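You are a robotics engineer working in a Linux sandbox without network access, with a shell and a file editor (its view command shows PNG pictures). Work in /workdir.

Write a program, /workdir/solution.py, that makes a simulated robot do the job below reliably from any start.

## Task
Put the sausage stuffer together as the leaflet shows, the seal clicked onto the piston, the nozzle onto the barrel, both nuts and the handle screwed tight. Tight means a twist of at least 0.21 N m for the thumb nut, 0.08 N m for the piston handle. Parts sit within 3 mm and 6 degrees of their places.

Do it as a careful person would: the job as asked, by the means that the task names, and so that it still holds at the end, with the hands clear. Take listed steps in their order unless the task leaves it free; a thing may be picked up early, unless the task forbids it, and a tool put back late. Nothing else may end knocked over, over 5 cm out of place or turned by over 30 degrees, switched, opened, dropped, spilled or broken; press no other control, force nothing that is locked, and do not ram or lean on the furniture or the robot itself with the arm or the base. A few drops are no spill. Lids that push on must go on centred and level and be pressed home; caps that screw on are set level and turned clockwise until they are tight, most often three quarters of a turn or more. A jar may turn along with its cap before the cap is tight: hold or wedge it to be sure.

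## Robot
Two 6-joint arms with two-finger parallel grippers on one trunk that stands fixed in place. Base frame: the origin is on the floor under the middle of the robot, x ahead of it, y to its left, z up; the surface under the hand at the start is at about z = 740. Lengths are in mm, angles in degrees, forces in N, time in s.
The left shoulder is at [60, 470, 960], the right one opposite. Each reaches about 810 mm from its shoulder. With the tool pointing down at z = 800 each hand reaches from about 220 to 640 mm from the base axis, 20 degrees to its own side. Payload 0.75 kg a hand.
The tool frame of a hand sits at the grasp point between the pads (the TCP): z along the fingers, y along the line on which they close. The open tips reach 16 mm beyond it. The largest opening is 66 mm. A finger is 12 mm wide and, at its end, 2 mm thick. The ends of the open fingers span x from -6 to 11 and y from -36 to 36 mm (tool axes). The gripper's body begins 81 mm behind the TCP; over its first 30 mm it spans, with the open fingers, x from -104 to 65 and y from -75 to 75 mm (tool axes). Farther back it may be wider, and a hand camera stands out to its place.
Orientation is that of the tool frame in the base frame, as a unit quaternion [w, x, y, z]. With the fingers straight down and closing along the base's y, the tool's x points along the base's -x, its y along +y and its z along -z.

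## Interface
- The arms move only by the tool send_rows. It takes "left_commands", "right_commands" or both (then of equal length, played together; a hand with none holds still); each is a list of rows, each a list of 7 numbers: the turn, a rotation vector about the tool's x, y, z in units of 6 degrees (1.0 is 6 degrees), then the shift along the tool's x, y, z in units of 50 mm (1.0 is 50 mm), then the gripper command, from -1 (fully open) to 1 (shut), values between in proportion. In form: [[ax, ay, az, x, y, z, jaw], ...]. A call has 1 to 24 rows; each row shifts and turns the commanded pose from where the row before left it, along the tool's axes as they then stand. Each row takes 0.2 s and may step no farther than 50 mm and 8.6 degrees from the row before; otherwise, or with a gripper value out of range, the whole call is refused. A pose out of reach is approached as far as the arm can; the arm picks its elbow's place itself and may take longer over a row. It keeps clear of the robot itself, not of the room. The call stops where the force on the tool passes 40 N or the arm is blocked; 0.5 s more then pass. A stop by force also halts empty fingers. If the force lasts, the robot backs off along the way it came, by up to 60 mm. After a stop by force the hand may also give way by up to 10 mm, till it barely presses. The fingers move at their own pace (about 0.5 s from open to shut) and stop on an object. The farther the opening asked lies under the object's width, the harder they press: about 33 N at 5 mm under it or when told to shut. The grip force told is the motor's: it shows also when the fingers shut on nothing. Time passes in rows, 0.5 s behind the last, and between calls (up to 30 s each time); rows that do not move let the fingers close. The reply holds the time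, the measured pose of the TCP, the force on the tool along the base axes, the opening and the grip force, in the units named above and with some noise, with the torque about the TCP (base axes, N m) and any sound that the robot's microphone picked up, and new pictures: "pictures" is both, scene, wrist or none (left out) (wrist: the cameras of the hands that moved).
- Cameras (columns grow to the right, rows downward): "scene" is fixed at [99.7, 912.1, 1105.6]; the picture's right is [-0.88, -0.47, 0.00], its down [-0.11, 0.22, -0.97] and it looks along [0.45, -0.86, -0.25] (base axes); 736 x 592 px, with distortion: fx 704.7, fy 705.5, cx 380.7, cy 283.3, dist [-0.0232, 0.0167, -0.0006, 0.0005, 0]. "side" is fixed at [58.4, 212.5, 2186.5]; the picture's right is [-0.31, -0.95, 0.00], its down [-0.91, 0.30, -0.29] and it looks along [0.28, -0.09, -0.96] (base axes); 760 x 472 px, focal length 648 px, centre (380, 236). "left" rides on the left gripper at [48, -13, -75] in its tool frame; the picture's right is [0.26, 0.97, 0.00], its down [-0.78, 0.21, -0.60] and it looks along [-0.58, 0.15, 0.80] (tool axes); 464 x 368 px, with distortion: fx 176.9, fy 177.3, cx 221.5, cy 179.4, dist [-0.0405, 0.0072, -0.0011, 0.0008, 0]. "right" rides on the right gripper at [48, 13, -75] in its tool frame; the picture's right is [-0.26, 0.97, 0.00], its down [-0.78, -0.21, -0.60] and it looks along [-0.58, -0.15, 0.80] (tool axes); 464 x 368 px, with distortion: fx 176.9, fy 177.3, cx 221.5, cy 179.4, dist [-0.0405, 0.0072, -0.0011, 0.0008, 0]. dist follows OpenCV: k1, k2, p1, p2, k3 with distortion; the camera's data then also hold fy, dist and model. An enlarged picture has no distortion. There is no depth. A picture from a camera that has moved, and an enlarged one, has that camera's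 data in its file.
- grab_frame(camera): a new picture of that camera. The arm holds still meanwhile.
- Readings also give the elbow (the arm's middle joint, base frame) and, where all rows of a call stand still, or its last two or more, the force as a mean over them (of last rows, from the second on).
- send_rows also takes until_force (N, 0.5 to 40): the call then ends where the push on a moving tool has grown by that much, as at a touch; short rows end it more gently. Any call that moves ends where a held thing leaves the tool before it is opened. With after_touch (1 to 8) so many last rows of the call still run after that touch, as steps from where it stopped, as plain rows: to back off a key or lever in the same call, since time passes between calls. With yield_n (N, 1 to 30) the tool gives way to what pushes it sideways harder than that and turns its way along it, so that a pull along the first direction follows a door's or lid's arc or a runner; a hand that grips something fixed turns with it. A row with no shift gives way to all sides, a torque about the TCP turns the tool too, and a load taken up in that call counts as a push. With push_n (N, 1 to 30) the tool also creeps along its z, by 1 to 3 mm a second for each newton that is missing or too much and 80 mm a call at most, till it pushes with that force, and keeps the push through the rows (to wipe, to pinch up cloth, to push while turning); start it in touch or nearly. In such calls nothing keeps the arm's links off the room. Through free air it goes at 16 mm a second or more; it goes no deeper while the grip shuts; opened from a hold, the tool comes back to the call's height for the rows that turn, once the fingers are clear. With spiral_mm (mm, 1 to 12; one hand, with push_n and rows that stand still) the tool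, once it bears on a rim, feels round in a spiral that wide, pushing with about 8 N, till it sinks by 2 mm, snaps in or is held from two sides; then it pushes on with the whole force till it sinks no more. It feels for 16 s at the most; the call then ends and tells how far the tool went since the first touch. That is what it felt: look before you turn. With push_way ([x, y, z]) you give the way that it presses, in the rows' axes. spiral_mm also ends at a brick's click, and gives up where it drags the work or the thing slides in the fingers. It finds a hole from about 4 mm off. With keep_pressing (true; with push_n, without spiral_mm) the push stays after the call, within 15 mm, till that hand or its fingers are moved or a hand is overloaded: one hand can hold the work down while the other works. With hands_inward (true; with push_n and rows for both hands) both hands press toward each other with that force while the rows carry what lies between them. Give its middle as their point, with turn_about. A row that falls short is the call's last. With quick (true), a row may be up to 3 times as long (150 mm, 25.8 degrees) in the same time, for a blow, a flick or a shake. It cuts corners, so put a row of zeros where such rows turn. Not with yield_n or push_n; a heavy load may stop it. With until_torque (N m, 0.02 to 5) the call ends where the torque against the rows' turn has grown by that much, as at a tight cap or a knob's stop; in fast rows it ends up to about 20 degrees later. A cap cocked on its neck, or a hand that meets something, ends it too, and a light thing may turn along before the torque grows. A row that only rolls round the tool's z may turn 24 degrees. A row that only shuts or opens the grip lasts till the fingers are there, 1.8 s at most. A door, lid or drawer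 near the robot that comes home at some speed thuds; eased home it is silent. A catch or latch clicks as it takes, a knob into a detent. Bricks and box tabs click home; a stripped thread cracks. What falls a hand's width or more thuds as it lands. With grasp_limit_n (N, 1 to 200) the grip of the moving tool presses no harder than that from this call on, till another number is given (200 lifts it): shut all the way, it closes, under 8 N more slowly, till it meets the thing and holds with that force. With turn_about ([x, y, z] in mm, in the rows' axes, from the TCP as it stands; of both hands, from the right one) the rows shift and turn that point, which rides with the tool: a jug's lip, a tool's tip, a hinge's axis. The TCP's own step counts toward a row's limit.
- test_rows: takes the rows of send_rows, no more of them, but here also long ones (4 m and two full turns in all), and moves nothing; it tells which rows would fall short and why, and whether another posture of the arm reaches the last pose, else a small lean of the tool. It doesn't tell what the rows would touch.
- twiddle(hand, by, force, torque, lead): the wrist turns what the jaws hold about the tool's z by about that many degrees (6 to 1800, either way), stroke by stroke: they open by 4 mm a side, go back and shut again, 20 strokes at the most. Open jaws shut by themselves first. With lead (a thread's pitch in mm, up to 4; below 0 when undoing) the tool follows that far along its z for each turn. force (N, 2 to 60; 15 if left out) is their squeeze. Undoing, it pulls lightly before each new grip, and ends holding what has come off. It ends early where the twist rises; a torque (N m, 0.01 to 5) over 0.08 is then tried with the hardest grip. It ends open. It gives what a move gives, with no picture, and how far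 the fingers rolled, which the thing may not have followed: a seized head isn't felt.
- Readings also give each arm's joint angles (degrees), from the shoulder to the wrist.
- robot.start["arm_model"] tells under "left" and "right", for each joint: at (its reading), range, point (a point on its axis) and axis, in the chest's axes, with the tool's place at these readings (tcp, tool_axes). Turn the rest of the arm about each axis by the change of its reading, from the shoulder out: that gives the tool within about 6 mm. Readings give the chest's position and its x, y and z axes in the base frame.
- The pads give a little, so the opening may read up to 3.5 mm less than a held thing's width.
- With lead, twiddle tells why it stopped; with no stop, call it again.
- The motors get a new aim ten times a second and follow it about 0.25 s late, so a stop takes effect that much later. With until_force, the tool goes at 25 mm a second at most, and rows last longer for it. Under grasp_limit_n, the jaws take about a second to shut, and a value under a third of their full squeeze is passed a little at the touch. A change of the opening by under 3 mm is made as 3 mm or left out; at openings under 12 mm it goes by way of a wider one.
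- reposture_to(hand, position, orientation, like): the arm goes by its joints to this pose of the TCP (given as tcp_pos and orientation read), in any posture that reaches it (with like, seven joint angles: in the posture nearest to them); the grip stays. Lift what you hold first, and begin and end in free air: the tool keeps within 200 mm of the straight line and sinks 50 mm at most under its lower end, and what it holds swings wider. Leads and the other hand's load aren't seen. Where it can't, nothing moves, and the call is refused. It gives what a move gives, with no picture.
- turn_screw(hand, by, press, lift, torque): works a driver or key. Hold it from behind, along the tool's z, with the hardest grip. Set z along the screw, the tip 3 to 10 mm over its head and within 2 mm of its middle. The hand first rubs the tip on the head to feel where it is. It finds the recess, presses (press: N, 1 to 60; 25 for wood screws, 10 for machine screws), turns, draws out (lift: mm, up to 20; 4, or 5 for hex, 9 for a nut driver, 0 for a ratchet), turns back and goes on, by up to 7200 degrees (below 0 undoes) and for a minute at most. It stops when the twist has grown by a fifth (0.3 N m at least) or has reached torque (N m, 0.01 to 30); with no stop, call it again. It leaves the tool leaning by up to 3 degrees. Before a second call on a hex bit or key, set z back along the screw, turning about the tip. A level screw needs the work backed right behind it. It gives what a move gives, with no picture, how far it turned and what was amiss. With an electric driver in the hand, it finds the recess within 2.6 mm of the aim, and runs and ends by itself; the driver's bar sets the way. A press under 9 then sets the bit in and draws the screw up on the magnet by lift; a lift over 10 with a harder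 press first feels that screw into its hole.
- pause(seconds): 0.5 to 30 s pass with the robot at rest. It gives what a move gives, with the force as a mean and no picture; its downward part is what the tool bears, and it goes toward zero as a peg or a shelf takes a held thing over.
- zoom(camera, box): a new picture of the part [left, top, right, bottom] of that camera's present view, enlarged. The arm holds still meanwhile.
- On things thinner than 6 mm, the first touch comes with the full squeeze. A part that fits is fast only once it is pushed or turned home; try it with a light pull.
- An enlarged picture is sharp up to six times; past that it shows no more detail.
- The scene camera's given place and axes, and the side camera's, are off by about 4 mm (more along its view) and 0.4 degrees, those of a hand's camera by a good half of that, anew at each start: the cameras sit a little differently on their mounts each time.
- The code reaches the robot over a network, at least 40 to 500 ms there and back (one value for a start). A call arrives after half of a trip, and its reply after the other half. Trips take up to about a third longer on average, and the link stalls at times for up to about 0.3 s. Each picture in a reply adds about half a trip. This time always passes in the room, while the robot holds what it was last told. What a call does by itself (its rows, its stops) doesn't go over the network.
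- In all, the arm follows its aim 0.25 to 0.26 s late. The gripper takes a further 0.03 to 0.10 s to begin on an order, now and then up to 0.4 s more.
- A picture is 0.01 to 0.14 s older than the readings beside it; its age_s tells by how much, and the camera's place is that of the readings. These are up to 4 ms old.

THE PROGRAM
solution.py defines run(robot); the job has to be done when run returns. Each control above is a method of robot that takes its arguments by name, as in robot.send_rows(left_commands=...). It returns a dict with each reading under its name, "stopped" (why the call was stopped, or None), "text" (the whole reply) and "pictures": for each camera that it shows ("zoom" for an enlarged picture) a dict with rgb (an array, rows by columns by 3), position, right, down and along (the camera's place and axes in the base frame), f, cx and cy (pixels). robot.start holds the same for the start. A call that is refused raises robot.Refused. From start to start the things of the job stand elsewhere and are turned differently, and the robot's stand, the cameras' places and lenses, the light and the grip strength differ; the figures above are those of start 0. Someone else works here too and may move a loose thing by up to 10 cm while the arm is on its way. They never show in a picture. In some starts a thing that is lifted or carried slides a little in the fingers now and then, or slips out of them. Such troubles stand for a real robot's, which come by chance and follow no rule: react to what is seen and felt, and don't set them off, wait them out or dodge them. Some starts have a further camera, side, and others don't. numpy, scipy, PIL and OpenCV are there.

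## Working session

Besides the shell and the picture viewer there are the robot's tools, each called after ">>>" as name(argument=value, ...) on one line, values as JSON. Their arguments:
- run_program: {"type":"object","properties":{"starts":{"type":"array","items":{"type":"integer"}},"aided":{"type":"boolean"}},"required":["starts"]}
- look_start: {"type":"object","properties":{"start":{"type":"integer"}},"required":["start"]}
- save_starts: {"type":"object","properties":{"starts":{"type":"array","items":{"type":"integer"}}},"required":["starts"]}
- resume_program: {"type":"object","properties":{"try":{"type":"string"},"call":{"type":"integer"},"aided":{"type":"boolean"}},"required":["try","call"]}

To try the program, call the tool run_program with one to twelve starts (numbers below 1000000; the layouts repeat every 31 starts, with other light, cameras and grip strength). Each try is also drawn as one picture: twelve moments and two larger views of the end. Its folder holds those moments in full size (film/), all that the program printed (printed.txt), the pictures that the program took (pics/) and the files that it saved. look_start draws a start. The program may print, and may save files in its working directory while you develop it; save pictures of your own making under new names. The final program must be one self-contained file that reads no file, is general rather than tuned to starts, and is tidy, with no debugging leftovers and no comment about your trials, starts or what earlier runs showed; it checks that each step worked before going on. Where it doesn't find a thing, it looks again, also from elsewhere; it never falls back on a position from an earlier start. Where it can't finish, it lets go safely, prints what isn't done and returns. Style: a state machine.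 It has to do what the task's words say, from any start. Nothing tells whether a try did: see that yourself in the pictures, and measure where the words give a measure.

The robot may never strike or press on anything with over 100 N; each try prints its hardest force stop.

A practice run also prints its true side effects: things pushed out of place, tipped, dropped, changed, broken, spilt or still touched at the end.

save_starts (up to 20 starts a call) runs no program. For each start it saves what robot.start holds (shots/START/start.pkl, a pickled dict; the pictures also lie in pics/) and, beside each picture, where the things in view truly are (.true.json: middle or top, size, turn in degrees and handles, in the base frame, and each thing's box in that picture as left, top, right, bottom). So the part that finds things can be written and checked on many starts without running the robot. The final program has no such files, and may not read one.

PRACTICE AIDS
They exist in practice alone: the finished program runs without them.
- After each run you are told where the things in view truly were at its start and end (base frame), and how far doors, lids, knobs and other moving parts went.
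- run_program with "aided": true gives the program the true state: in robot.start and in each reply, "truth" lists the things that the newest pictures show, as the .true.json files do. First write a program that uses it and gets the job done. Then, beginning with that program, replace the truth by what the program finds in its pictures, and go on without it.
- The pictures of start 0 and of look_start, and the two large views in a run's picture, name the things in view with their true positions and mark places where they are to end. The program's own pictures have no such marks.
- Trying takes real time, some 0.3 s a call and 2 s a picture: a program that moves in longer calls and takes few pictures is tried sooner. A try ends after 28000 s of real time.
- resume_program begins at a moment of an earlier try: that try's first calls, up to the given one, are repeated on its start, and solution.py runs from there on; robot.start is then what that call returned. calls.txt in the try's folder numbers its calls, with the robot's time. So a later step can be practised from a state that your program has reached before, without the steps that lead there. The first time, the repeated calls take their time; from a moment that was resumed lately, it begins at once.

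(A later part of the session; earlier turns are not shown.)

```bash
cd /workdir && for n in "stuffer barrel" "sausage nozzle" "stuffer piston" "piston seal" "guide bridge" "piston handle" "thumb nut" "parts tray" leaflet; do echo "## $n"; grep "$n" all.txt | cut -c5- ; done
```

```text
## stuffer barrel
stuffer barrel [538.0, 398.0, 799.0] [81.0, 110.0, 114.0] -94.0 90 [744.0, 854.0]
stuffer barrel [491.0, 368.0, 799.0] [81.0, 110.0, 114.0] -92.0 90 [744.0, 854.0]
stuffer barrel [403.0, 366.0, 799.0] [81.0, 110.0, 114.0] -91.0 90 [744.0, 854.0]
stuffer barrel [538.0, 195.0, 799.0] [81.0, 110.0, 114.0] -94.0 90 [744.0, 854.0]
stuffer barrel [505.0, 384.0, 799.0] [81.0, 110.0, 114.0] -98.0 90 [744.0, 854.0]
stuffer barrel [499.0, 391.0, 799.0] [81.0, 110.0, 114.0] -88.0 90 [744.0, 854.0]
stuffer barrel [397.0, 238.0, 799.0] [81.0, 110.0, 114.0] -96.0 90 [744.0, 854.0]
stuffer barrel [514.0, 374.0, 799.0] [81.0, 110.0, 114.0] -92.0 90 [744.0, 854.0]
stuffer barrel [532.0, 359.0, 799.0] [81.0, 110.0, 114.0] -89.0 90 [744.0, 854.0]
stuffer barrel [472.0, 423.0, 799.0] [81.0, 110.0, 114.0] -95.0 90 [744.0, 854.0]
stuffer barrel [491.0, 458.0, 799.0] [81.0, 110.0, 114.0] -91.0 90 [744.0, 854.0]
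stuffer barrel [453.0, 466.0, 799.0] [81.0, 110.0, 114.0] -87.0 90 [744.0, 854.0]
stuffer barrel [460.0, 447.0, 799.0] [81.0, 110.0, 114.0] -99.0 90 [744.0, 854.0]
stuffer barrel [510.0, 293.0, 799.0] [81.0, 110.0, 114.0] -81.0 90 [744.0, 854.0]
stuffer barrel [473.0, 348.0, 799.0] [81.0, 110.0, 114.0] -91.0 90 [744.0, 854.0]
stuffer barrel [516.0, 373.0, 799.0] [81.0, 110.0, 114.0] -89.0 90 [744.0, 854.0]
stuffer barrel [570.0, 421.0, 799.0] [81.0, 110.0, 114.0] -92.0 90 [744.0, 854.0]
stuffer barrel [437.0, 392.0, 799.0] [81.0, 110.0, 114.0] -92.0 90 [744.0, 854.0]
stuffer barrel [510.0, 474.0, 799.0] [81.0, 110.0, 114.0] -97.0 90 [744.0, 854.0]
stuffer barrel [486.0, 470.0, 799.0] [81.0, 110.0, 114.0] -89.0 90 [744.0, 854.0]
stuffer barrel [470.0, 455.0, 799.0] [81.0, 110.0, 114.0] -104.0 90 [744.0, 854.0]
stuffer barrel [421.0, 277.0, 799.0] [81.0, 110.0, 114.0] -93.0 90 [744.0, 854.0]
stuffer barrel [408.0, 465.0, 799.0] [81.0, 110.0, 114.0] -99.0 90 [744.0, 854.0]
stuffer barrel [516.0, 376.0, 799.0] [81.0, 110.0, 114.0] -102.0 90 [744.0, 854.0]
stuffer barrel [433.0, 417.0, 799.0] [81.0, 110.0, 114.0] -92.0 90 [744.0, 854.0]
stuffer barrel [417.0, 270.0, 799.0] [81.0, 110.0, 114.0] -87.0 90 [744.0, 854.0]
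stuffer barrel [452.0, 299.0, 799.0] [81.0, 110.0, 114.0] -86.0 90 [744.0, 854.0]
stuffer barrel [412.0, 224.0, 799.0] [81.0, 110.0, 114.0] -92.0 90 [744.0, 854.0]
stuffer barrel [511.0, 509.0, 799.0] [81.0, 110.0, 114.0] -94.0 90 [744.0, 854.0]
stuffer barrel [558.0, 172.0, 799.0] [81.0, 110.0, 114.0] -90.0 90 [744.0, 854.0]
stuffer barrel [463.0, 575.0, 799.0] [81.0, 110.0, 114.0] -82.0 90 [744.0, 854.0]
## sausage nozzle
sausage nozzle [408.0, 272.0, 764.0] [30.0, 30.0, 100.0] -94.0 90 [749.0, 779.0]
sausage nozzle [365.0, 237.0, 764.0] [30.0, 30.0, 100.0] -92.0 90 [749.0, 779.0]
sausage nozzle [278.0, 234.0, 764.0] [30.0, 30.0, 100.0] -91.0 90 [749.0, 779.0]
sausage nozzle [407.0, 70.0, 764.0] [30.0, 30.0, 100.0] -94.0 90 [749.0, 779.0]
sausage nozzle [366.0, 267.0, 764.0] [30.0, 30.0, 100.0] -98.0 90 [749.0, 779.0]
sausage nozzle [383.0, 252.0, 764.0] [30.0, 30.0, 100.0] -88.0 90 [749.0, 779.0]
sausage nozzle [263.0, 117.0, 764.0] [30.0, 30.0, 100.0] -96.0 90 [749.0, 779.0]
sausage nozzle [388.0, 243.0, 764.0] [30.0, 30.0, 100.0] -92.0 90 [749.0, 779.0]
sausage nozzle [413.0, 222.0, 764.0] [30.0, 30.0, 100.0] -89.0 90 [749.0, 779.0]
sausage nozzle [338.0, 300.0, 764.0] [30.0, 30.0, 100.0] -95.0 90 [749.0, 779.0]
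sausage nozzle [367.0, 325.0, 764.0] [30.0, 30.0, 100.0] -91.0 90 [749.0, 779.0]
sausage nozzle [339.0, 326.0, 764.0] [30.0, 30.0, 100.0] -87.0 90 [749.0, 779.0]
sausage nozzle [320.0, 332.0, 764.0] [30.0, 30.0, 100.0] -99.0 90 [749.0, 779.0]
sausage nozzle [410.0, 141.0, 764.0] [30.0, 30.0, 100.0] -81.0 90 [749.0, 779.0]
sausage nozzle [350.0, 215.0, 764.0] [30.0, 30.0, 100.0] -91.0 90 [749.0, 779.0]
sausage nozzle [397.0, 236.0, 764.0] [30.0, 30.0, 100.0] -89.0 90 [749.0, 779.0]
sausage nozzle [444.0, 291.0, 764.0] [30.0, 30.0, 100.0] -92.0 90 [749.0, 779.0]
sausage nozzle [311.0, 261.0, 764.0] [30.0, 30.0, 100.0] -92.0 90 [749.0, 779.0]
sausage nozzle [374.0, 354.0, 764.0] [30.0, 30.0, 100.0] -97.0 90 [749.0, 779.0]
sausage nozzle [367.0, 334.0, 764.0] [30.0, 30.0, 100.0] -89.0 90 [749.0, 779.0]
sausage nozzle [320.0, 353.0, 764.0] [30.0, 30.0, 100.0] -104.0 90 [749.0, 779.0]
sausage nozzle [293.0, 148.0, 764.0] [30.0, 30.0, 100.0] -93.0 90 [749.0, 779.0]
sausage nozzle [267.0, 351.0, 764.0] [30.0, 30.0, 100.0] -99.0 90 [749.0, 779.0]
sausage nozzle [369.0, 270.0, 764.0] [30.0, 30.0, 100.0] -102.0 90 [749.0, 779.0]
sausage nozzle [307.0, 287.0, 764.0] [30.0, 30.0, 100.0] -92.0 90 [749.0, 779.0]
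sausage nozzle [302.0, 130.0, 764.0] [30.0, 30.0, 100.0] -87.0 90 [749.0, 779.0]
sausage nozzle [340.0, 156.0, 764.0] [30.0, 30.0, 100.0] -86.0 90 [749.0, 779.0]
sausage nozzle [287.0, 93.0, 764.0] [30.0, 30.0, 100.0] -92.0 90 [749.0, 779.0]
sausage nozzle [381.0, 382.0, 764.0] [30.0, 30.0, 100.0] -94.0 90 [749.0, 779.0]
sausage nozzle [437.0, 37.0, 764.0] [30.0, 30.0, 100.0] -90.0 90 [749.0, 779.0]
sausage nozzle [361.0, 425.0, 764.0] [30.0, 30.0, 100.0] -82.0 90 [749.0, 779.0]
## stuffer piston
stuffer piston [511.0, -388.0, 836.0] [72.0, 72.0, 184.0] -87.0 0 [744.0, 928.0]
stuffer piston [538.0, -381.0, 836.0] [72.0, 72.0, 184.0] -78.0 0 [744.0, 928.0]
stuffer piston [404.0, -450.0, 836.0] [72.0, 72.0, 184.0] -90.0 0 [744.0, 928.0]
stuffer piston [508.0, -588.0, 836.0] [72.0, 72.0, 184.0] -94.0 0 [744.0, 928.0]
stuffer piston [495.0, -401.0, 836.0] [72.0, 72.0, 184.0] -90.0 0 [744.0, 928.0]
stuffer piston [529.0, -419.0, 836.0] [72.0, 72.0, 184.0] -153.0 0 [744.0, 928.0]
stuffer piston [402.0, -499.0, 836.0] [72.0, 72.0, 184.0] 40.0 0 [744.0, 928.0]
stuffer piston [513.0, -374.0, 836.0] [72.0, 72.0, 184.0] -90.0 0 [744.0, 928.0]
stuffer piston [311.0, -457.0, 836.0] [72.0, 72.0, 184.0] 140.0 0 [744.0, 928.0]
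stuffer piston [472.0, -312.0, 836.0] [72.0, 72.0, 184.0] 84.0 0 [744.0, 928.0]
stuffer piston [431.0, -382.0, 836.0] [72.0, 72.0, 184.0] -14.0 0 [744.0, 928.0]
stuffer piston [474.0, -361.0, 836.0] [72.0, 72.0, 184.0] -87.0 0 [744.0, 928.0]
stuffer piston [463.0, -317.0, 836.0] [72.0, 72.0, 184.0] -176.0 0 [744.0, 928.0]
stuffer piston [518.0, -435.0, 836.0] [72.0, 72.0, 184.0] -116.0 0 [744.0, 928.0]
stuffer piston [478.0, -413.0, 836.0] [72.0, 72.0, 184.0] -81.0 0 [744.0, 928.0]
stuffer piston [512.0, -404.0, 836.0] [72.0, 72.0, 184.0] -86.0 0 [744.0, 928.0]
stuffer piston [556.0, -350.0, 836.0] [72.0, 72.0, 184.0] -92.0 0 [744.0, 928.0]
stuffer piston [399.0, -386.0, 836.0] [72.0, 72.0, 184.0] -83.0 0 [744.0, 928.0]
stuffer piston [514.0, -293.0, 836.0] [72.0, 72.0, 184.0] -22.0 0 [744.0, 928.0]
stuffer piston [532.0, -273.0, 836.0] [72.0, 72.0, 184.0] -81.0 0 [744.0, 928.0]
stuffer piston [482.0, -349.0, 836.0] [72.0, 72.0, 184.0] 59.0 0 [744.0, 928.0]
stuffer piston [422.0, -494.0, 836.0] [72.0, 72.0, 184.0] 24.0 0 [744.0, 928.0]
stuffer piston [416.0, -289.0, 836.0] [72.0, 72.0, 184.0] 0.0 0 [744.0, 928.0]
stuffer piston [524.0, -344.0, 836.0] [72.0, 72.0, 184.0] -88.0 0 [744.0, 928.0]
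stuffer piston [427.0, -395.0, 836.0] [72.0, 72.0, 184.0] -88.0 0 [744.0, 928.0]
stuffer piston [428.0, -506.0, 836.0] [72.0, 72.0, 184.0] -116.0 0 [744.0, 928.0]
stuffer piston [459.0, -469.0, 836.0] [72.0, 72.0, 184.0] 6.0 0 [744.0, 928.0]
stuffer piston [429.0, -534.0, 836.0] [72.0, 72.0, 184.0] 170.0 0 [744.0, 928.0]
stuffer piston [537.0, -298.0, 836.0] [72.0, 72.0, 184.0] -97.0 0 [744.0, 928.0]
stuffer piston [587.0, -505.0, 836.0] [72.0, 72.0, 184.0] 8.0 0 [744.0, 928.0]
stuffer piston [450.0, -257.0, 836.0] [72.0, 72.0, 184.0] -22.0 0 [744.0, 928.0]
## piston seal
piston seal [492.0, -255.0, 750.0] [73.0, 73.0, 12.0] -122.0 0 [744.0, 756.0]
piston seal [513.0, -263.0, 750.0] [73.0, 73.0, 12.0] -78.0 0 [744.0, 756.0]
piston seal [386.0, -308.0, 750.0] [73.0, 73.0, 12.0] -141.0 0 [744.0, 756.0]
piston seal [516.0, -468.0, 750.0] [73.0, 73.0, 12.0] -94.0 0 [744.0, 756.0]
piston seal [527.0, -264.0, 750.0] [73.0, 73.0, 12.0] -91.0 0 [744.0, 756.0]
piston seal [523.0, -293.0, 750.0] [73.0, 73.0, 12.0] -117.0 0 [744.0, 756.0]
piston seal [420.0, -351.0, 750.0] [73.0, 73.0, 12.0] -115.0 0 [744.0, 756.0]
piston seal [511.0, -254.0, 750.0] [73.0, 73.0, 12.0] -90.0 0 [744.0, 756.0]
piston seal [537.0, -337.0, 750.0] [73.0, 73.0, 12.0] 177.0 0 [744.0, 756.0]
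piston seal [475.0, -207.0, 750.0] [73.0, 73.0, 12.0] -89.0 0 [744.0, 756.0]
piston seal [460.0, -210.0, 750.0] [73.0, 73.0, 12.0] -91.0 0 [744.0, 756.0]
piston seal [467.0, -241.0, 750.0] [73.0, 73.0, 12.0] -87.0 0 [744.0, 756.0]
piston seal [469.0, -196.0, 750.0] [73.0, 73.0, 12.0] 65.0 0 [744.0, 756.0]
piston seal [518.0, -323.0, 750.0] [73.0, 73.0, 12.0] 131.0 0 [744.0, 756.0]
piston seal [455.0, -256.0, 750.0] [73.0, 73.0, 12.0] -46.0 0 [744.0, 756.0]
piston seal [491.0, -290.0, 750.0] [73.0, 73.0, 12.0] 89.0 0 [744.0, 756.0]
piston seal [567.0, -222.0, 750.0] [73.0, 73.0, 12.0] -39.0 0 [744.0, 756.0]
piston seal [416.0, -247.0, 750.0] [73.0, 73.0, 12.0] -84.0 0 [744.0, 756.0]
piston seal [507.0, -134.0, 750.0] [73.0, 73.0, 12.0] 165.0 0 [744.0, 756.0]
piston seal [513.0, -154.0, 750.0] [73.0, 73.0, 12.0] -81.0 0 [744.0, 756.0]
piston seal [481.0, -200.0, 750.0] [73.0, 73.0, 12.0] -55.0 0 [744.0, 756.0]
piston seal [417.0, -370.0, 750.0] [73.0, 73.0, 12.0] 57.0 0 [744.0, 756.0]
piston seal [226.0, -248.0, 750.0] [73.0, 73.0, 12.0] -5.0 0 [744.0, 756.0]
piston seal [519.0, -224.0, 750.0] [73.0, 73.0, 12.0] -88.0 0 [744.0, 756.0]
piston seal [423.0, -275.0, 750.0] [73.0, 73.0, 12.0] -88.0 0 [744.0, 756.0]
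piston seal [409.0, -374.0, 750.0] [73.0, 73.0, 12.0] 62.0 0 [744.0, 756.0]
piston seal [466.0, -364.0, 750.0] [73.0, 73.0, 12.0] 130.0 0 [744.0, 756.0]
piston seal [395.0, -356.0, 750.0] [73.0, 73.0, 12.0] 165.0 0 [744.0, 756.0]
piston seal [530.0, -151.0, 750.0] [73.0, 73.0, 12.0] -67.0 0 [744.0, 756.0]
piston seal [550.0, -415.0, 750.0] [73.0, 73.0, 12.0] 103.0 0 [744.0, 756.0]
piston seal [485.0, -150.0, 750.0] [73.0, 73.0, 12.0] -96.0 0 [744.0, 756.0]
## guide bridge
guide bridge [409.0, -332.0, 751.0] [186.0, 34.0, 14.0] -87.0 0 [744.0, 758.0]
guide bridge [454.0, -372.0, 751.0] [186.0, 34.0, 14.0] 94.0 0 [744.0, 758.0]
guide bridge [304.0, -389.0, 751.0] [186.0, 34.0, 14.0] -90.0 0 [744.0, 758.0]
guide bridge [368.0, -551.0, 751.0] [186.0, 34.0, 14.0] -5.0 0 [744.0, 758.0]
guide bridge [338.0, -357.0, 751.0] [186.0, 34.0, 14.0] -105.0 0 [744.0, 758.0]
guide bridge [434.0, -312.0, 751.0] [186.0, 34.0, 14.0] -95.0 0 [744.0, 758.0]
guide bridge [323.0, -436.0, 751.0] [186.0, 34.0, 14.0] -97.0 0 [744.0, 758.0]
guide bridge [412.0, -315.0, 751.0] [186.0, 34.0, 14.0] -90.0 0 [744.0, 758.0]
guide bridge [435.0, -393.0, 751.0] [186.0, 34.0, 14.0] -104.0 0 [744.0, 758.0]
guide bridge [381.0, -281.0, 751.0] [186.0, 34.0, 14.0] -78.0 0 [744.0, 758.0]
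guide bridge [358.0, -300.0, 751.0] [186.0, 34.0, 14.0] -94.0 0 [744.0, 758.0]
guide bridge [375.0, -270.0, 751.0] [186.0, 34.0, 14.0] 86.0 0 [744.0, 758.0]
guide bridge [384.0, -274.0, 751.0] [186.0, 34.0, 14.0] -90.0 0 [744.0, 758.0]
guide bridge [430.0, -412.0, 751.0] [186.0, 34.0, 14.0] -90.0 0 [744.0, 758.0]
guide bridge [370.0, -369.0, 751.0] [186.0, 34.0, 14.0] -81.0 0 [744.0, 758.0]
guide bridge [408.0, -351.0, 751.0] [186.0, 34.0, 14.0] -86.0 0 [744.0, 758.0]
guide bridge [459.0, -286.0, 751.0] [186.0, 34.0, 14.0] -92.0 0 [744.0, 758.0]
guide bridge [323.0, -317.0, 751.0] [186.0, 34.0, 14.0] -84.0 0 [744.0, 758.0]
guide bridge [434.0, -226.0, 751.0] [186.0, 34.0, 14.0] -87.0 0 [744.0, 758.0]
guide bridge [424.0, -230.0, 751.0] [186.0, 34.0, 14.0] -81.0 0 [744.0, 758.0]
guide bridge [397.0, -277.0, 751.0] [186.0, 34.0, 14.0] -89.0 0 [744.0, 758.0]
guide bridge [329.0, -450.0, 751.0] [186.0, 34.0, 14.0] -93.0 0 [744.0, 758.0]
guide bridge [328.0, -254.0, 751.0] [186.0, 34.0, 14.0] -89.0 0 [744.0, 758.0]
guide bridge [433.0, -324.0, 751.0] [186.0, 34.0, 14.0] -102.0 0 [744.0, 758.0]
guide bridge [325.0, -338.0, 751.0] [186.0, 34.0, 14.0] -88.0 0 [744.0, 758.0]
guide bridge [330.0, -412.0, 751.0] [186.0, 34.0, 14.0] -90.0 0 [744.0, 758.0]
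guide bridge [371.0, -440.0, 751.0] [186.0, 34.0, 14.0] -94.0 0 [744.0, 758.0]
guide bridge [317.0, -448.0, 751.0] [186.0, 34.0, 14.0] -85.0 0 [744.0, 758.0]
guide bridge [451.0, -229.0, 751.0] [186.0, 34.0, 14.0] -86.0 0 [744.0, 758.0]
guide bridge [484.0, -496.0, 751.0] [186.0, 34.0, 14.0] -82.0 0 [744.0, 758.0]
guide bridge [323.0, -195.0, 751.0] [186.0, 34.0, 14.0] -101.0 0 [744.0, 758.0]
## piston handle
piston handle [302.0, -153.0, 755.0] [100.0, 26.0, 30.0] 72.0 0 [740.0, 770.0]
piston handle [346.0, -382.0, 759.0] [100.0, 26.0, 30.0] -14.0 0 [744.0, 774.0]
piston handle [299.0, -187.0, 755.0] [100.0, 26.0, 30.0] -100.0 0 [740.0, 770.0]
piston handle [321.0, -440.0, 759.0] [100.0, 26.0, 30.0] 79.0 0 [744.0, 774.0]
piston handle [293.0, -130.0, 755.0] [100.0, 26.0, 30.0] 118.0 0 [740.0, 770.0]
piston handle [308.0, -297.0, 759.0] [100.0, 26.0, 30.0] -114.0 0 [744.0, 774.0]
piston handle [238.0, -337.0, 759.0] [100.0, 26.0, 30.0] -92.0 0 [744.0, 774.0]
piston handle [316.0, -198.0, 759.0] [100.0, 26.0, 30.0] -65.0 0 [744.0, 774.0]
piston handle [413.0, -289.0, 759.0] [100.0, 26.0, 30.0] -109.0 0 [744.0, 774.0]
piston handle [260.0, -213.0, 759.0] [100.0, 26.0, 30.0] -74.0 0 [744.0, 774.0]
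piston handle [268.0, -190.0, 759.0] [100.0, 26.0, 30.0] -145.0 0 [744.0, 774.0]
piston handle [243.0, -308.0, 759.0] [100.0, 26.0, 30.0] -90.0 0 [744.0, 774.0]
piston handle [284.0, -267.0, 759.0] [100.0, 26.0, 30.0] 93.0 0 [744.0, 774.0]
piston handle [309.0, -251.0, 755.0] [100.0, 26.0, 30.0] -35.0 0 [740.0, 770.0]
piston handle [270.0, -272.0, 759.0] [100.0, 26.0, 30.0] 136.0 0 [744.0, 774.0]
piston handle [350.0, -330.0, 759.0] [100.0, 26.0, 30.0] 92.0 0 [744.0, 774.0]
piston handle [359.0, -325.0, 759.0] [100.0, 26.0, 30.0] -149.0 0 [744.0, 774.0]
piston handle [236.0, -219.0, 759.0] [100.0, 26.0, 30.0] -105.0 0 [744.0, 774.0]
piston handle [332.0, -130.0, 759.0] [100.0, 26.0, 30.0] -1.0 0 [744.0, 774.0]
piston handle [370.0, -26.0, 755.0] [100.0, 26.0, 30.0] 179.0 0 [740.0, 770.0]
piston handle [318.0, -345.0, 759.0] [100.0, 26.0, 30.0] -120.0 0 [744.0, 774.0]
piston handle [271.0, -385.0, 759.0] [100.0, 26.0, 30.0] -90.0 0 [744.0, 774.0]
piston handle [436.0, -51.0, 755.0] [100.0, 26.0, 30.0] 171.0 0 [740.0, 770.0]
piston handle [302.0, -183.0, 759.0] [100.0, 26.0, 30.0] 127.0 0 [744.0, 774.0]
piston handle [227.0, -392.0, 759.0] [100.0, 26.0, 30.0] -105.0 0 [744.0, 774.0]
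piston handle [283.0, -478.0, 759.0] [100.0, 26.0, 30.0] -86.0 0 [744.0, 774.0]
piston handle [315.0, -423.0, 759.0] [100.0, 26.0, 30.0] 92.0 0 [744.0, 774.0]
piston handle [262.0, -417.0, 759.0] [100.0, 26.0, 30.0] -86.0 0 [744.0, 774.0]
piston handle [351.0, -133.0, 759.0] [100.0, 26.0, 30.0] -164.0 0 [744.0, 774.0]
piston handle [324.0, -344.0, 755.0] [100.0, 26.0, 30.0] -78.0 0 [740.0, 770.0]
piston handle [246.0, -243.0, 759.0] [100.0, 26.0, 30.0] -113.0 0 [744.0, 774.0]
## thumb nut
thumb nut [316.0, -336.0, 754.0] [32.0, 28.0, 20.0] 141.0 0 [744.0, 764.0]
thumb nut [444.0, 362.0, 754.0] [32.0, 28.0, 20.0] -37.0 0 [744.0, 764.0]
thumb nut [295.0, 340.0, 754.0] [32.0, 28.0, 20.0] 41.0 0 [744.0, 764.0]
thumb nut [372.0, -300.0, 754.0] [32.0, 28.0, 20.0] -78.0 0 [744.0, 764.0]
thumb nut [235.0, 353.0, 754.0] [32.0, 28.0, 20.0] -106.0 0 [744.0, 764.0]
thumb nut [245.0, -439.0, 754.0] [32.0, 28.0, 20.0] -101.0 0 [744.0, 764.0]
thumb nut [348.0, -338.0, 750.0] [32.0, 28.0, 20.0] -131.0 0 [740.0, 760.0]
thumb nut [358.0, 250.0, 754.0] [32.0, 28.0, 20.0] -75.0 0 [744.0, 764.0]
thumb nut [340.0, 322.0, 754.0] [32.0, 28.0, 20.0] 103.0 0 [744.0, 764.0]
thumb nut [510.0, -197.0, 754.0] [32.0, 28.0, 20.0] 172.0 0 [744.0, 764.0]
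thumb nut [375.0, -348.0, 754.0] [32.0, 28.0, 20.0] -82.0 0 [744.0, 764.0]
thumb nut [513.0, 277.0, 754.0] [32.0, 28.0, 20.0] 97.0 0 [744.0, 764.0]
thumb nut [246.0, -473.0, 754.0] [32.0, 28.0, 20.0] -139.0 0 [744.0, 764.0]
thumb nut [253.0, 199.0, 754.0] [32.0, 28.0, 20.0] 5.0 0 [744.0, 764.0]
thumb nut [327.0, -430.0, 754.0] [32.0, 28.0, 20.0] -138.0 0 [744.0, 764.0]
thumb nut [331.0, 405.0, 754.0] [32.0, 28.0, 20.0] 178.0 0 [744.0, 764.0]
thumb nut [318.0, -326.0, 754.0] [32.0, 28.0, 20.0] 57.0 0 [744.0, 764.0]
thumb nut [555.0, 285.0, 754.0] [32.0, 28.0, 20.0] 92.0 0 [744.0, 764.0]
thumb nut [272.0, -374.0, 754.0] [32.0, 28.0, 20.0] -125.0 0 [744.0, 764.0]
thumb nut [532.0, 301.0, 754.0] [32.0, 28.0, 20.0] 144.0 0 [744.0, 764.0]
thumb nut [293.0, -321.0, 754.0] [32.0, 28.0, 20.0] 131.0 0 [744.0, 764.0]
thumb nut [379.0, 479.0, 754.0] [32.0, 28.0, 20.0] 149.0 0 [744.0, 764.0]
thumb nut [270.0, 406.0, 754.0] [32.0, 28.0, 20.0] 91.0 0 [744.0, 764.0]
thumb nut [302.0, -346.0, 754.0] [32.0, 28.0, 20.0] 26.0 0 [744.0, 764.0]
thumb nut [254.0, 475.0, 754.0] [32.0, 28.0, 20.0] 9.0 0 [744.0, 764.0]
thumb nut [326.0, -182.0, 754.0] [32.0, 28.0, 20.0] -1.0 0 [744.0, 764.0]
thumb nut [300.0, -527.0, 754.0] [32.0, 28.0, 20.0] -155.0 0 [744.0, 764.0]
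thumb nut [392.0, 251.0, 754.0] [32.0, 28.0, 20.0] -64.0 0 [744.0, 764.0]
thumb nut [278.0, 337.0, 754.0] [32.0, 28.0, 20.0] -128.0 0 [744.0, 764.0]
thumb nut [305.0, -398.0, 754.0] [32.0, 28.0, 20.0] -40.0 0 [744.0, 764.0]
thumb nut [291.0, -427.0, 754.0] [32.0, 28.0, 20.0] 15.0 0 [744.0, 764.0]
thumb nut [394.0, 383.0, 754.0] [32.0, 28.0, 20.0] -37.0 0 [744.0, 764.0]
thumb nut [366.0, -75.0, 750.0] [32.0, 28.0, 20.0] 7.0 0 [740.0, 760.0]
thumb nut [378.0, 404.0, 754.0] [32.0, 28.0, 20.0] -92.0 0 [744.0, 764.0]
thumb nut [227.0, 338.0, 754.0] [32.0, 28.0, 20.0] -106.0 0 [744.0, 764.0]
thumb nut [251.0, -350.0, 754.0] [32.0, 28.0, 20.0] -133.0 0 [744.0, 764.0]
thumb nut [412.0, -45.0, 750.0] [32.0, 28.0, 20.0] -84.0 0 [740.0, 760.0]
thumb nut [468.0, 363.0, 754.0] [32.0, 28.0, 20.0] -45.0 0 [744.0, 764.0]
thumb nut [351.0, -185.0, 754.0] [32.0, 28.0, 20.0] 72.0 0 [744.0, 764.0]
thumb nut [530.0, 329.0, 754.0] [32.0, 28.0, 20.0] 71.0 0 [744.0, 764.0]
thumb nut [343.0, -103.0, 750.0] [32.0, 28.0, 20.0] -140.0 0 [740.0, 760.0]
thumb nut [462.0, 354.0, 754.0] [32.0, 28.0, 20.0] -165.0 0 [744.0, 764.0]
thumb nut [244.0, -489.0, 754.0] [32.0, 28.0, 20.0] -177.0 0 [744.0, 764.0]
thumb nut [285.0, 337.0, 754.0] [32.0, 28.0, 20.0] 44.0 0 [744.0, 764.0]
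thumb nut [264.0, -332.0, 754.0] [32.0, 28.0, 20.0] -156.0 0 [744.0, 764.0]
thumb nut [304.0, 408.0, 754.0] [32.0, 28.0, 20.0] 73.0 0 [744.0, 764.0]
thumb nut [307.0, 397.0, 754.0] [32.0, 28.0, 20.0] 144.0 0 [744.0, 764.0]
thumb nut [313.0, -330.0, 754.0] [32.0, 28.0, 20.0] -3.0 0 [744.0, 764.0]
thumb nut [315.0, 447.0, 754.0] [32.0, 28.0, 20.0] 81.0 0 [744.0, 764.0]
thumb nut [410.0, -148.0, 750.0] [32.0, 28.0, 20.0] 138.0 0 [740.0, 760.0]
thumb nut [301.0, -261.0, 751.0] [32.0, 28.0, 20.0] 48.0 8 [738.0, 764.0]
thumb nut [310.0, 325.0, 754.0] [32.0, 28.0, 20.0] 68.0 0 [744.0, 764.0]
thumb nut [301.0, -229.0, 750.0] [32.0, 28.0, 20.0] 52.0 0 [740.0, 760.0]
thumb nut [366.0, 216.0, 754.0] [32.0, 28.0, 20.0] -17.0 0 [744.0, 764.0]
thumb nut [266.0, 224.0, 754.0] [32.0, 28.0, 20.0] -177.0 0 [744.0, 764.0]
thumb nut [271.0, -566.0, 754.0] [32.0, 28.0, 20.0] -69.0 0 [744.0, 764.0]
thumb nut [301.0, 416.0, 754.0] [32.0, 28.0, 20.0] -10.0 0 [744.0, 764.0]
thumb nut [327.0, -245.0, 754.0] [32.0, 28.0, 20.0] 95.0 0 [744.0, 764.0]
thumb nut [377.0, -484.0, 754.0] [32.0, 28.0, 20.0] 83.0 0 [744.0, 764.0]
thumb nut [384.0, 264.0, 751.0] [32.0, 28.0, 20.0] -89.0 8 [739.0, 764.0]
thumb nut [406.0, -77.0, 754.0] [32.0, 28.0, 20.0] 169.0 0 [744.0, 764.0]
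thumb nut [540.0, 500.0, 754.0] [32.0, 28.0, 20.0] 144.0 0 [744.0, 764.0]
## parts tray
parts tray [424.0, -331.0, 745.0] [280.0, 320.0, 10.0] -87.0 0 [740.0, 750.0]
parts tray [471.0, 343.0, 752.0] [280.0, 320.0, 25.0] -94.0 0 [740.0, 765.0]
parts tray [426.0, 310.0, 752.0] [280.0, 320.0, 25.0] -92.0 0 [740.0, 765.0]
parts tray [442.0, -340.0, 745.0] [280.0, 320.0, 10.0] -78.0 0 [740.0, 750.0]
parts tray [319.0, -389.0, 745.0] [280.0, 320.0, 10.0] -90.0 0 [740.0, 750.0]
parts tray [338.0, 308.0, 752.0] [280.0, 320.0, 25.0] -91.0 0 [740.0, 765.0]
parts tray [427.0, -522.0, 745.0] [280.0, 320.0, 10.0] -94.0 0 [740.0, 750.0]
parts tray [471.0, 140.0, 752.0] [280.0, 320.0, 25.0] -94.0 0 [740.0, 765.0]
parts tray [434.0, 333.0, 752.0] [280.0, 320.0, 25.0] -98.0 0 [740.0, 765.0]
parts tray [441.0, -322.0, 745.0] [280.0, 320.0, 10.0] -91.0 0 [740.0, 750.0]
parts tray [438.0, 329.0, 752.0] [280.0, 320.0, 25.0] -88.0 0 [740.0, 765.0]
parts tray [449.0, -313.0, 745.0] [280.0, 320.0, 10.0] -95.0 0 [740.0, 750.0]
parts tray [328.0, 185.0, 752.0] [280.0, 320.0, 25.0] -96.0 0 [740.0, 765.0]
parts tray [338.0, -438.0, 745.0] [280.0, 320.0, 10.0] -97.0 0 [740.0, 750.0]
parts tray [427.0, -315.0, 745.0] [280.0, 320.0, 10.0] -90.0 0 [740.0, 750.0]
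parts tray [448.0, 316.0, 752.0] [280.0, 320.0, 25.0] -92.0 0 [740.0, 765.0]
parts tray [449.0, -397.0, 745.0] [280.0, 320.0, 10.0] -104.0 0 [740.0, 750.0]
parts tray [470.0, 298.0, 752.0] [280.0, 320.0, 25.0] -89.0 0 [740.0, 765.0]
parts tray [695.0, -415.0, 745.0] [300.0, 70.0, 10.0] -90.0 0 [740.0, 750.0]
parts tray [391.0, -268.0, 745.0] [280.0, 320.0, 10.0] -89.0 0 [740.0, 750.0]
parts tray [403.0, 369.0, 752.0] [280.0, 320.0, 25.0] -95.0 0 [740.0, 765.0]
parts tray [373.0, -301.0, 745.0] [280.0, 320.0, 10.0] -94.0 0 [740.0, 750.0]
parts tray [426.0, 399.0, 752.0] [280.0, 320.0, 25.0] -91.0 0 [740.0, 765.0]
parts tray [386.0, -306.0, 745.0] [280.0, 320.0, 10.0] -87.0 0 [740.0, 750.0]
parts tray [393.0, 403.0, 752.0] [280.0, 320.0, 25.0] -87.0 0 [740.0, 765.0]
parts tray [645.0, -315.0, 745.0] [300.0, 70.0, 10.0] -90.0 0 [740.0, 750.0]
parts tray [389.0, 398.0, 752.0] [280.0, 320.0, 25.0] -99.0 0 [740.0, 765.0]
parts tray [399.0, -274.0, 745.0] [280.0, 320.0, 10.0] -90.0 0 [740.0, 750.0]
parts tray [645.0, -315.0, 745.0] [300.0, 70.0, 10.0] -90.0 0 [740.0, 750.0]
parts tray [445.0, -412.0, 745.0] [280.0, 320.0, 10.0] -90.0 0 [740.0, 750.0]
parts tray [456.0, 224.0, 752.0] [280.0, 320.0, 25.0] -81.0 0 [740.0, 765.0]
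parts tray [385.0, -367.0, 745.0] [280.0, 320.0, 10.0] -81.0 0 [740.0, 750.0]
parts tray [409.0, 289.0, 752.0] [280.0, 320.0, 25.0] -91.0 0 [740.0, 765.0]
parts tray [423.0, -350.0, 745.0] [280.0, 320.0, 10.0] -86.0 0 [740.0, 750.0]
parts tray [454.0, 312.0, 752.0] [280.0, 320.0, 25.0] -89.0 0 [740.0, 765.0]
parts tray [474.0, -287.0, 745.0] [280.0, 320.0, 10.0] -92.0 0 [740.0, 750.0]
parts tray [505.0, 363.0, 752.0] [280.0, 320.0, 25.0] -92.0 0 [740.0, 765.0]
parts tray [338.0, -316.0, 745.0] [280.0, 320.0, 10.0] -84.0 0 [740.0, 750.0]
parts tray [372.0, 334.0, 752.0] [280.0, 320.0, 25.0] -92.0 0 [740.0, 765.0]
parts tray [595.0, -365.0, 745.0] [300.0, 70.0, 10.0] -90.0 0 [740.0, 750.0]
parts tray [440.0, 422.0, 752.0] [280.0, 320.0, 25.0] -97.0 0 [740.0, 765.0]
parts tray [449.0, -225.0, 745.0] [280.0, 320.0, 10.0] -87.0 0 [740.0, 750.0]
parts tray [423.0, 409.0, 752.0] [280.0, 320.0, 25.0] -89.0 0 [740.0, 765.0]
parts tray [439.0, -227.0, 745.0] [280.0, 320.0, 10.0] -81.0 0 [740.0, 750.0]
parts tray [394.0, 411.0, 752.0] [280.0, 320.0, 25.0] -104.0 0 [740.0, 765.0]
parts tray [412.0, -276.0, 745.0] [280.0, 320.0, 10.0] -89.0 0 [740.0, 750.0]
parts tray [355.0, 220.0, 752.0] [280.0, 320.0, 25.0] -93.0 0 [740.0, 765.0]
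parts tray [371.0, -430.0, 745.0] [280.0, 320.0, 10.0] -90.0 0 [740.0, 750.0]
parts tray [595.0, -465.0, 745.0] [300.0, 70.0, 10.0] -90.0 0 [740.0, 750.0]
parts tray [336.0, 416.0, 752.0] [280.0, 320.0, 25.0] -99.0 0 [740.0, 765.0]
parts tray [343.0, -254.0, 745.0] [280.0, 320.0, 10.0] -89.0 0 [740.0, 750.0]
parts tray [595.0, -265.0, 745.0] [300.0, 70.0, 10.0] -90.0 0 [740.0, 750.0]
parts tray [436.0, -288.0, 745.0] [280.0, 320.0, 10.0] -88.0 0 [740.0, 750.0]
parts tray [442.0, 331.0, 752.0] [280.0, 320.0, 25.0] -102.0 0 [740.0, 765.0]
parts tray [340.0, -338.0, 745.0] [280.0, 320.0, 10.0] -88.0 0 [740.0, 750.0]
parts tray [368.0, 359.0, 752.0] [280.0, 320.0, 25.0] -92.0 0 [740.0, 765.0]
parts tray [345.0, -412.0, 745.0] [280.0, 320.0, 10.0] -90.0 0 [740.0, 750.0]
parts tray [356.0, 208.0, 752.0] [280.0, 320.0, 25.0] -87.0 0 [740.0, 765.0]
parts tray [595.0, -465.0, 745.0] [300.0, 70.0, 10.0] -90.0 0 [740.0, 750.0]
parts tray [386.0, -441.0, 745.0] [280.0, 320.0, 10.0] -94.0 0 [740.0, 750.0]
parts tray [393.0, 235.0, 752.0] [280.0, 320.0, 25.0] -86.0 0 [740.0, 765.0]
parts tray [645.0, -465.0, 745.0] [300.0, 70.0, 10.0] -90.0 0 [740.0, 750.0]
parts tray [332.0, -447.0, 745.0] [280.0, 320.0, 10.0] -85.0 0 [740.0, 750.0]
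parts tray [347.0, 166.0, 752.0] [280.0, 320.0, 25.0] -92.0 0 [740.0, 765.0]
parts tray [444.0, 453.0, 752.0] [280.0, 320.0, 25.0] -94.0 0 [740.0, 765.0]
parts tray [466.0, -228.0, 745.0] [280.0, 320.0, 10.0] -86.0 0 [740.0, 750.0]
parts tray [495.0, 112.0, 752.0] [280.0, 320.0, 25.0] -90.0 0 [740.0, 765.0]
parts tray [498.0, -493.0, 745.0] [280.0, 320.0, 10.0] -82.0 0 [740.0, 750.0]
parts tray [395.0, -201.0, 745.0] [280.0, 320.0, 10.0] -96.0 0 [740.0, 750.0]
parts tray [408.0, 507.0, 752.0] [280.0, 320.0, 25.0] -82.0 0 [740.0, 765.0]
parts tray [645.0, -215.0, 745.0] [300.0, 70.0, 10.0] -90.0 0 [740.0, 750.0]
## leaflet
leaflet [681.0, 129.0, 873.0] [420.0, 193.0, 265.0] -87.0 0 [740.0, 1005.0]
leaflet [721.0, 356.0, 873.0] [420.0, 193.0, 265.0] -86.0 0 [740.0, 1005.0]
leaflet [701.0, 248.0, 873.0] [420.0, 193.0, 265.0] -90.0 0 [740.0, 1005.0]
leaflet [765.0, 419.0, 873.0] [420.0, 193.0, 265.0] -91.0 0 [740.0, 1005.0]
leaflet [726.0, 383.0, 873.0] [420.0, 193.0, 265.0] -88.0 0 [740.0, 1005.0]
leaflet [701.0, 142.0, 873.0] [420.0, 193.0, 265.0] -91.0 0 [740.0, 1005.0]
leaflet [803.0, 395.0, 873.0] [420.0, 193.0, 265.0] -86.0 0 [740.0, 1005.0]
```

```bash
cd /workdir && mkdir -p v && python3 -c "
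import pickle,cv2,numpy as np
for g in range(0,31,8):
    ims=[]
    for s in range(g,min(g+8,31)):
        d=pickle.load(open(f'shots/{s}/start.pkl','rb'))
        im=d['pictures']['side']['rgb'][:,:,::-1].copy()
        cv2.putText(im,str(s),(10,30),0,1,(0,255,255),2)
        ims.append(im)
    while len(ims)<8: ims.append(ims[0]*0)
    cv2.imwrite(f'v/side{g}.png',np.vstack([np.hstack(ims[i:i+2]) for i in range(0,8,2)]))
"
```

```text
(no output)
```

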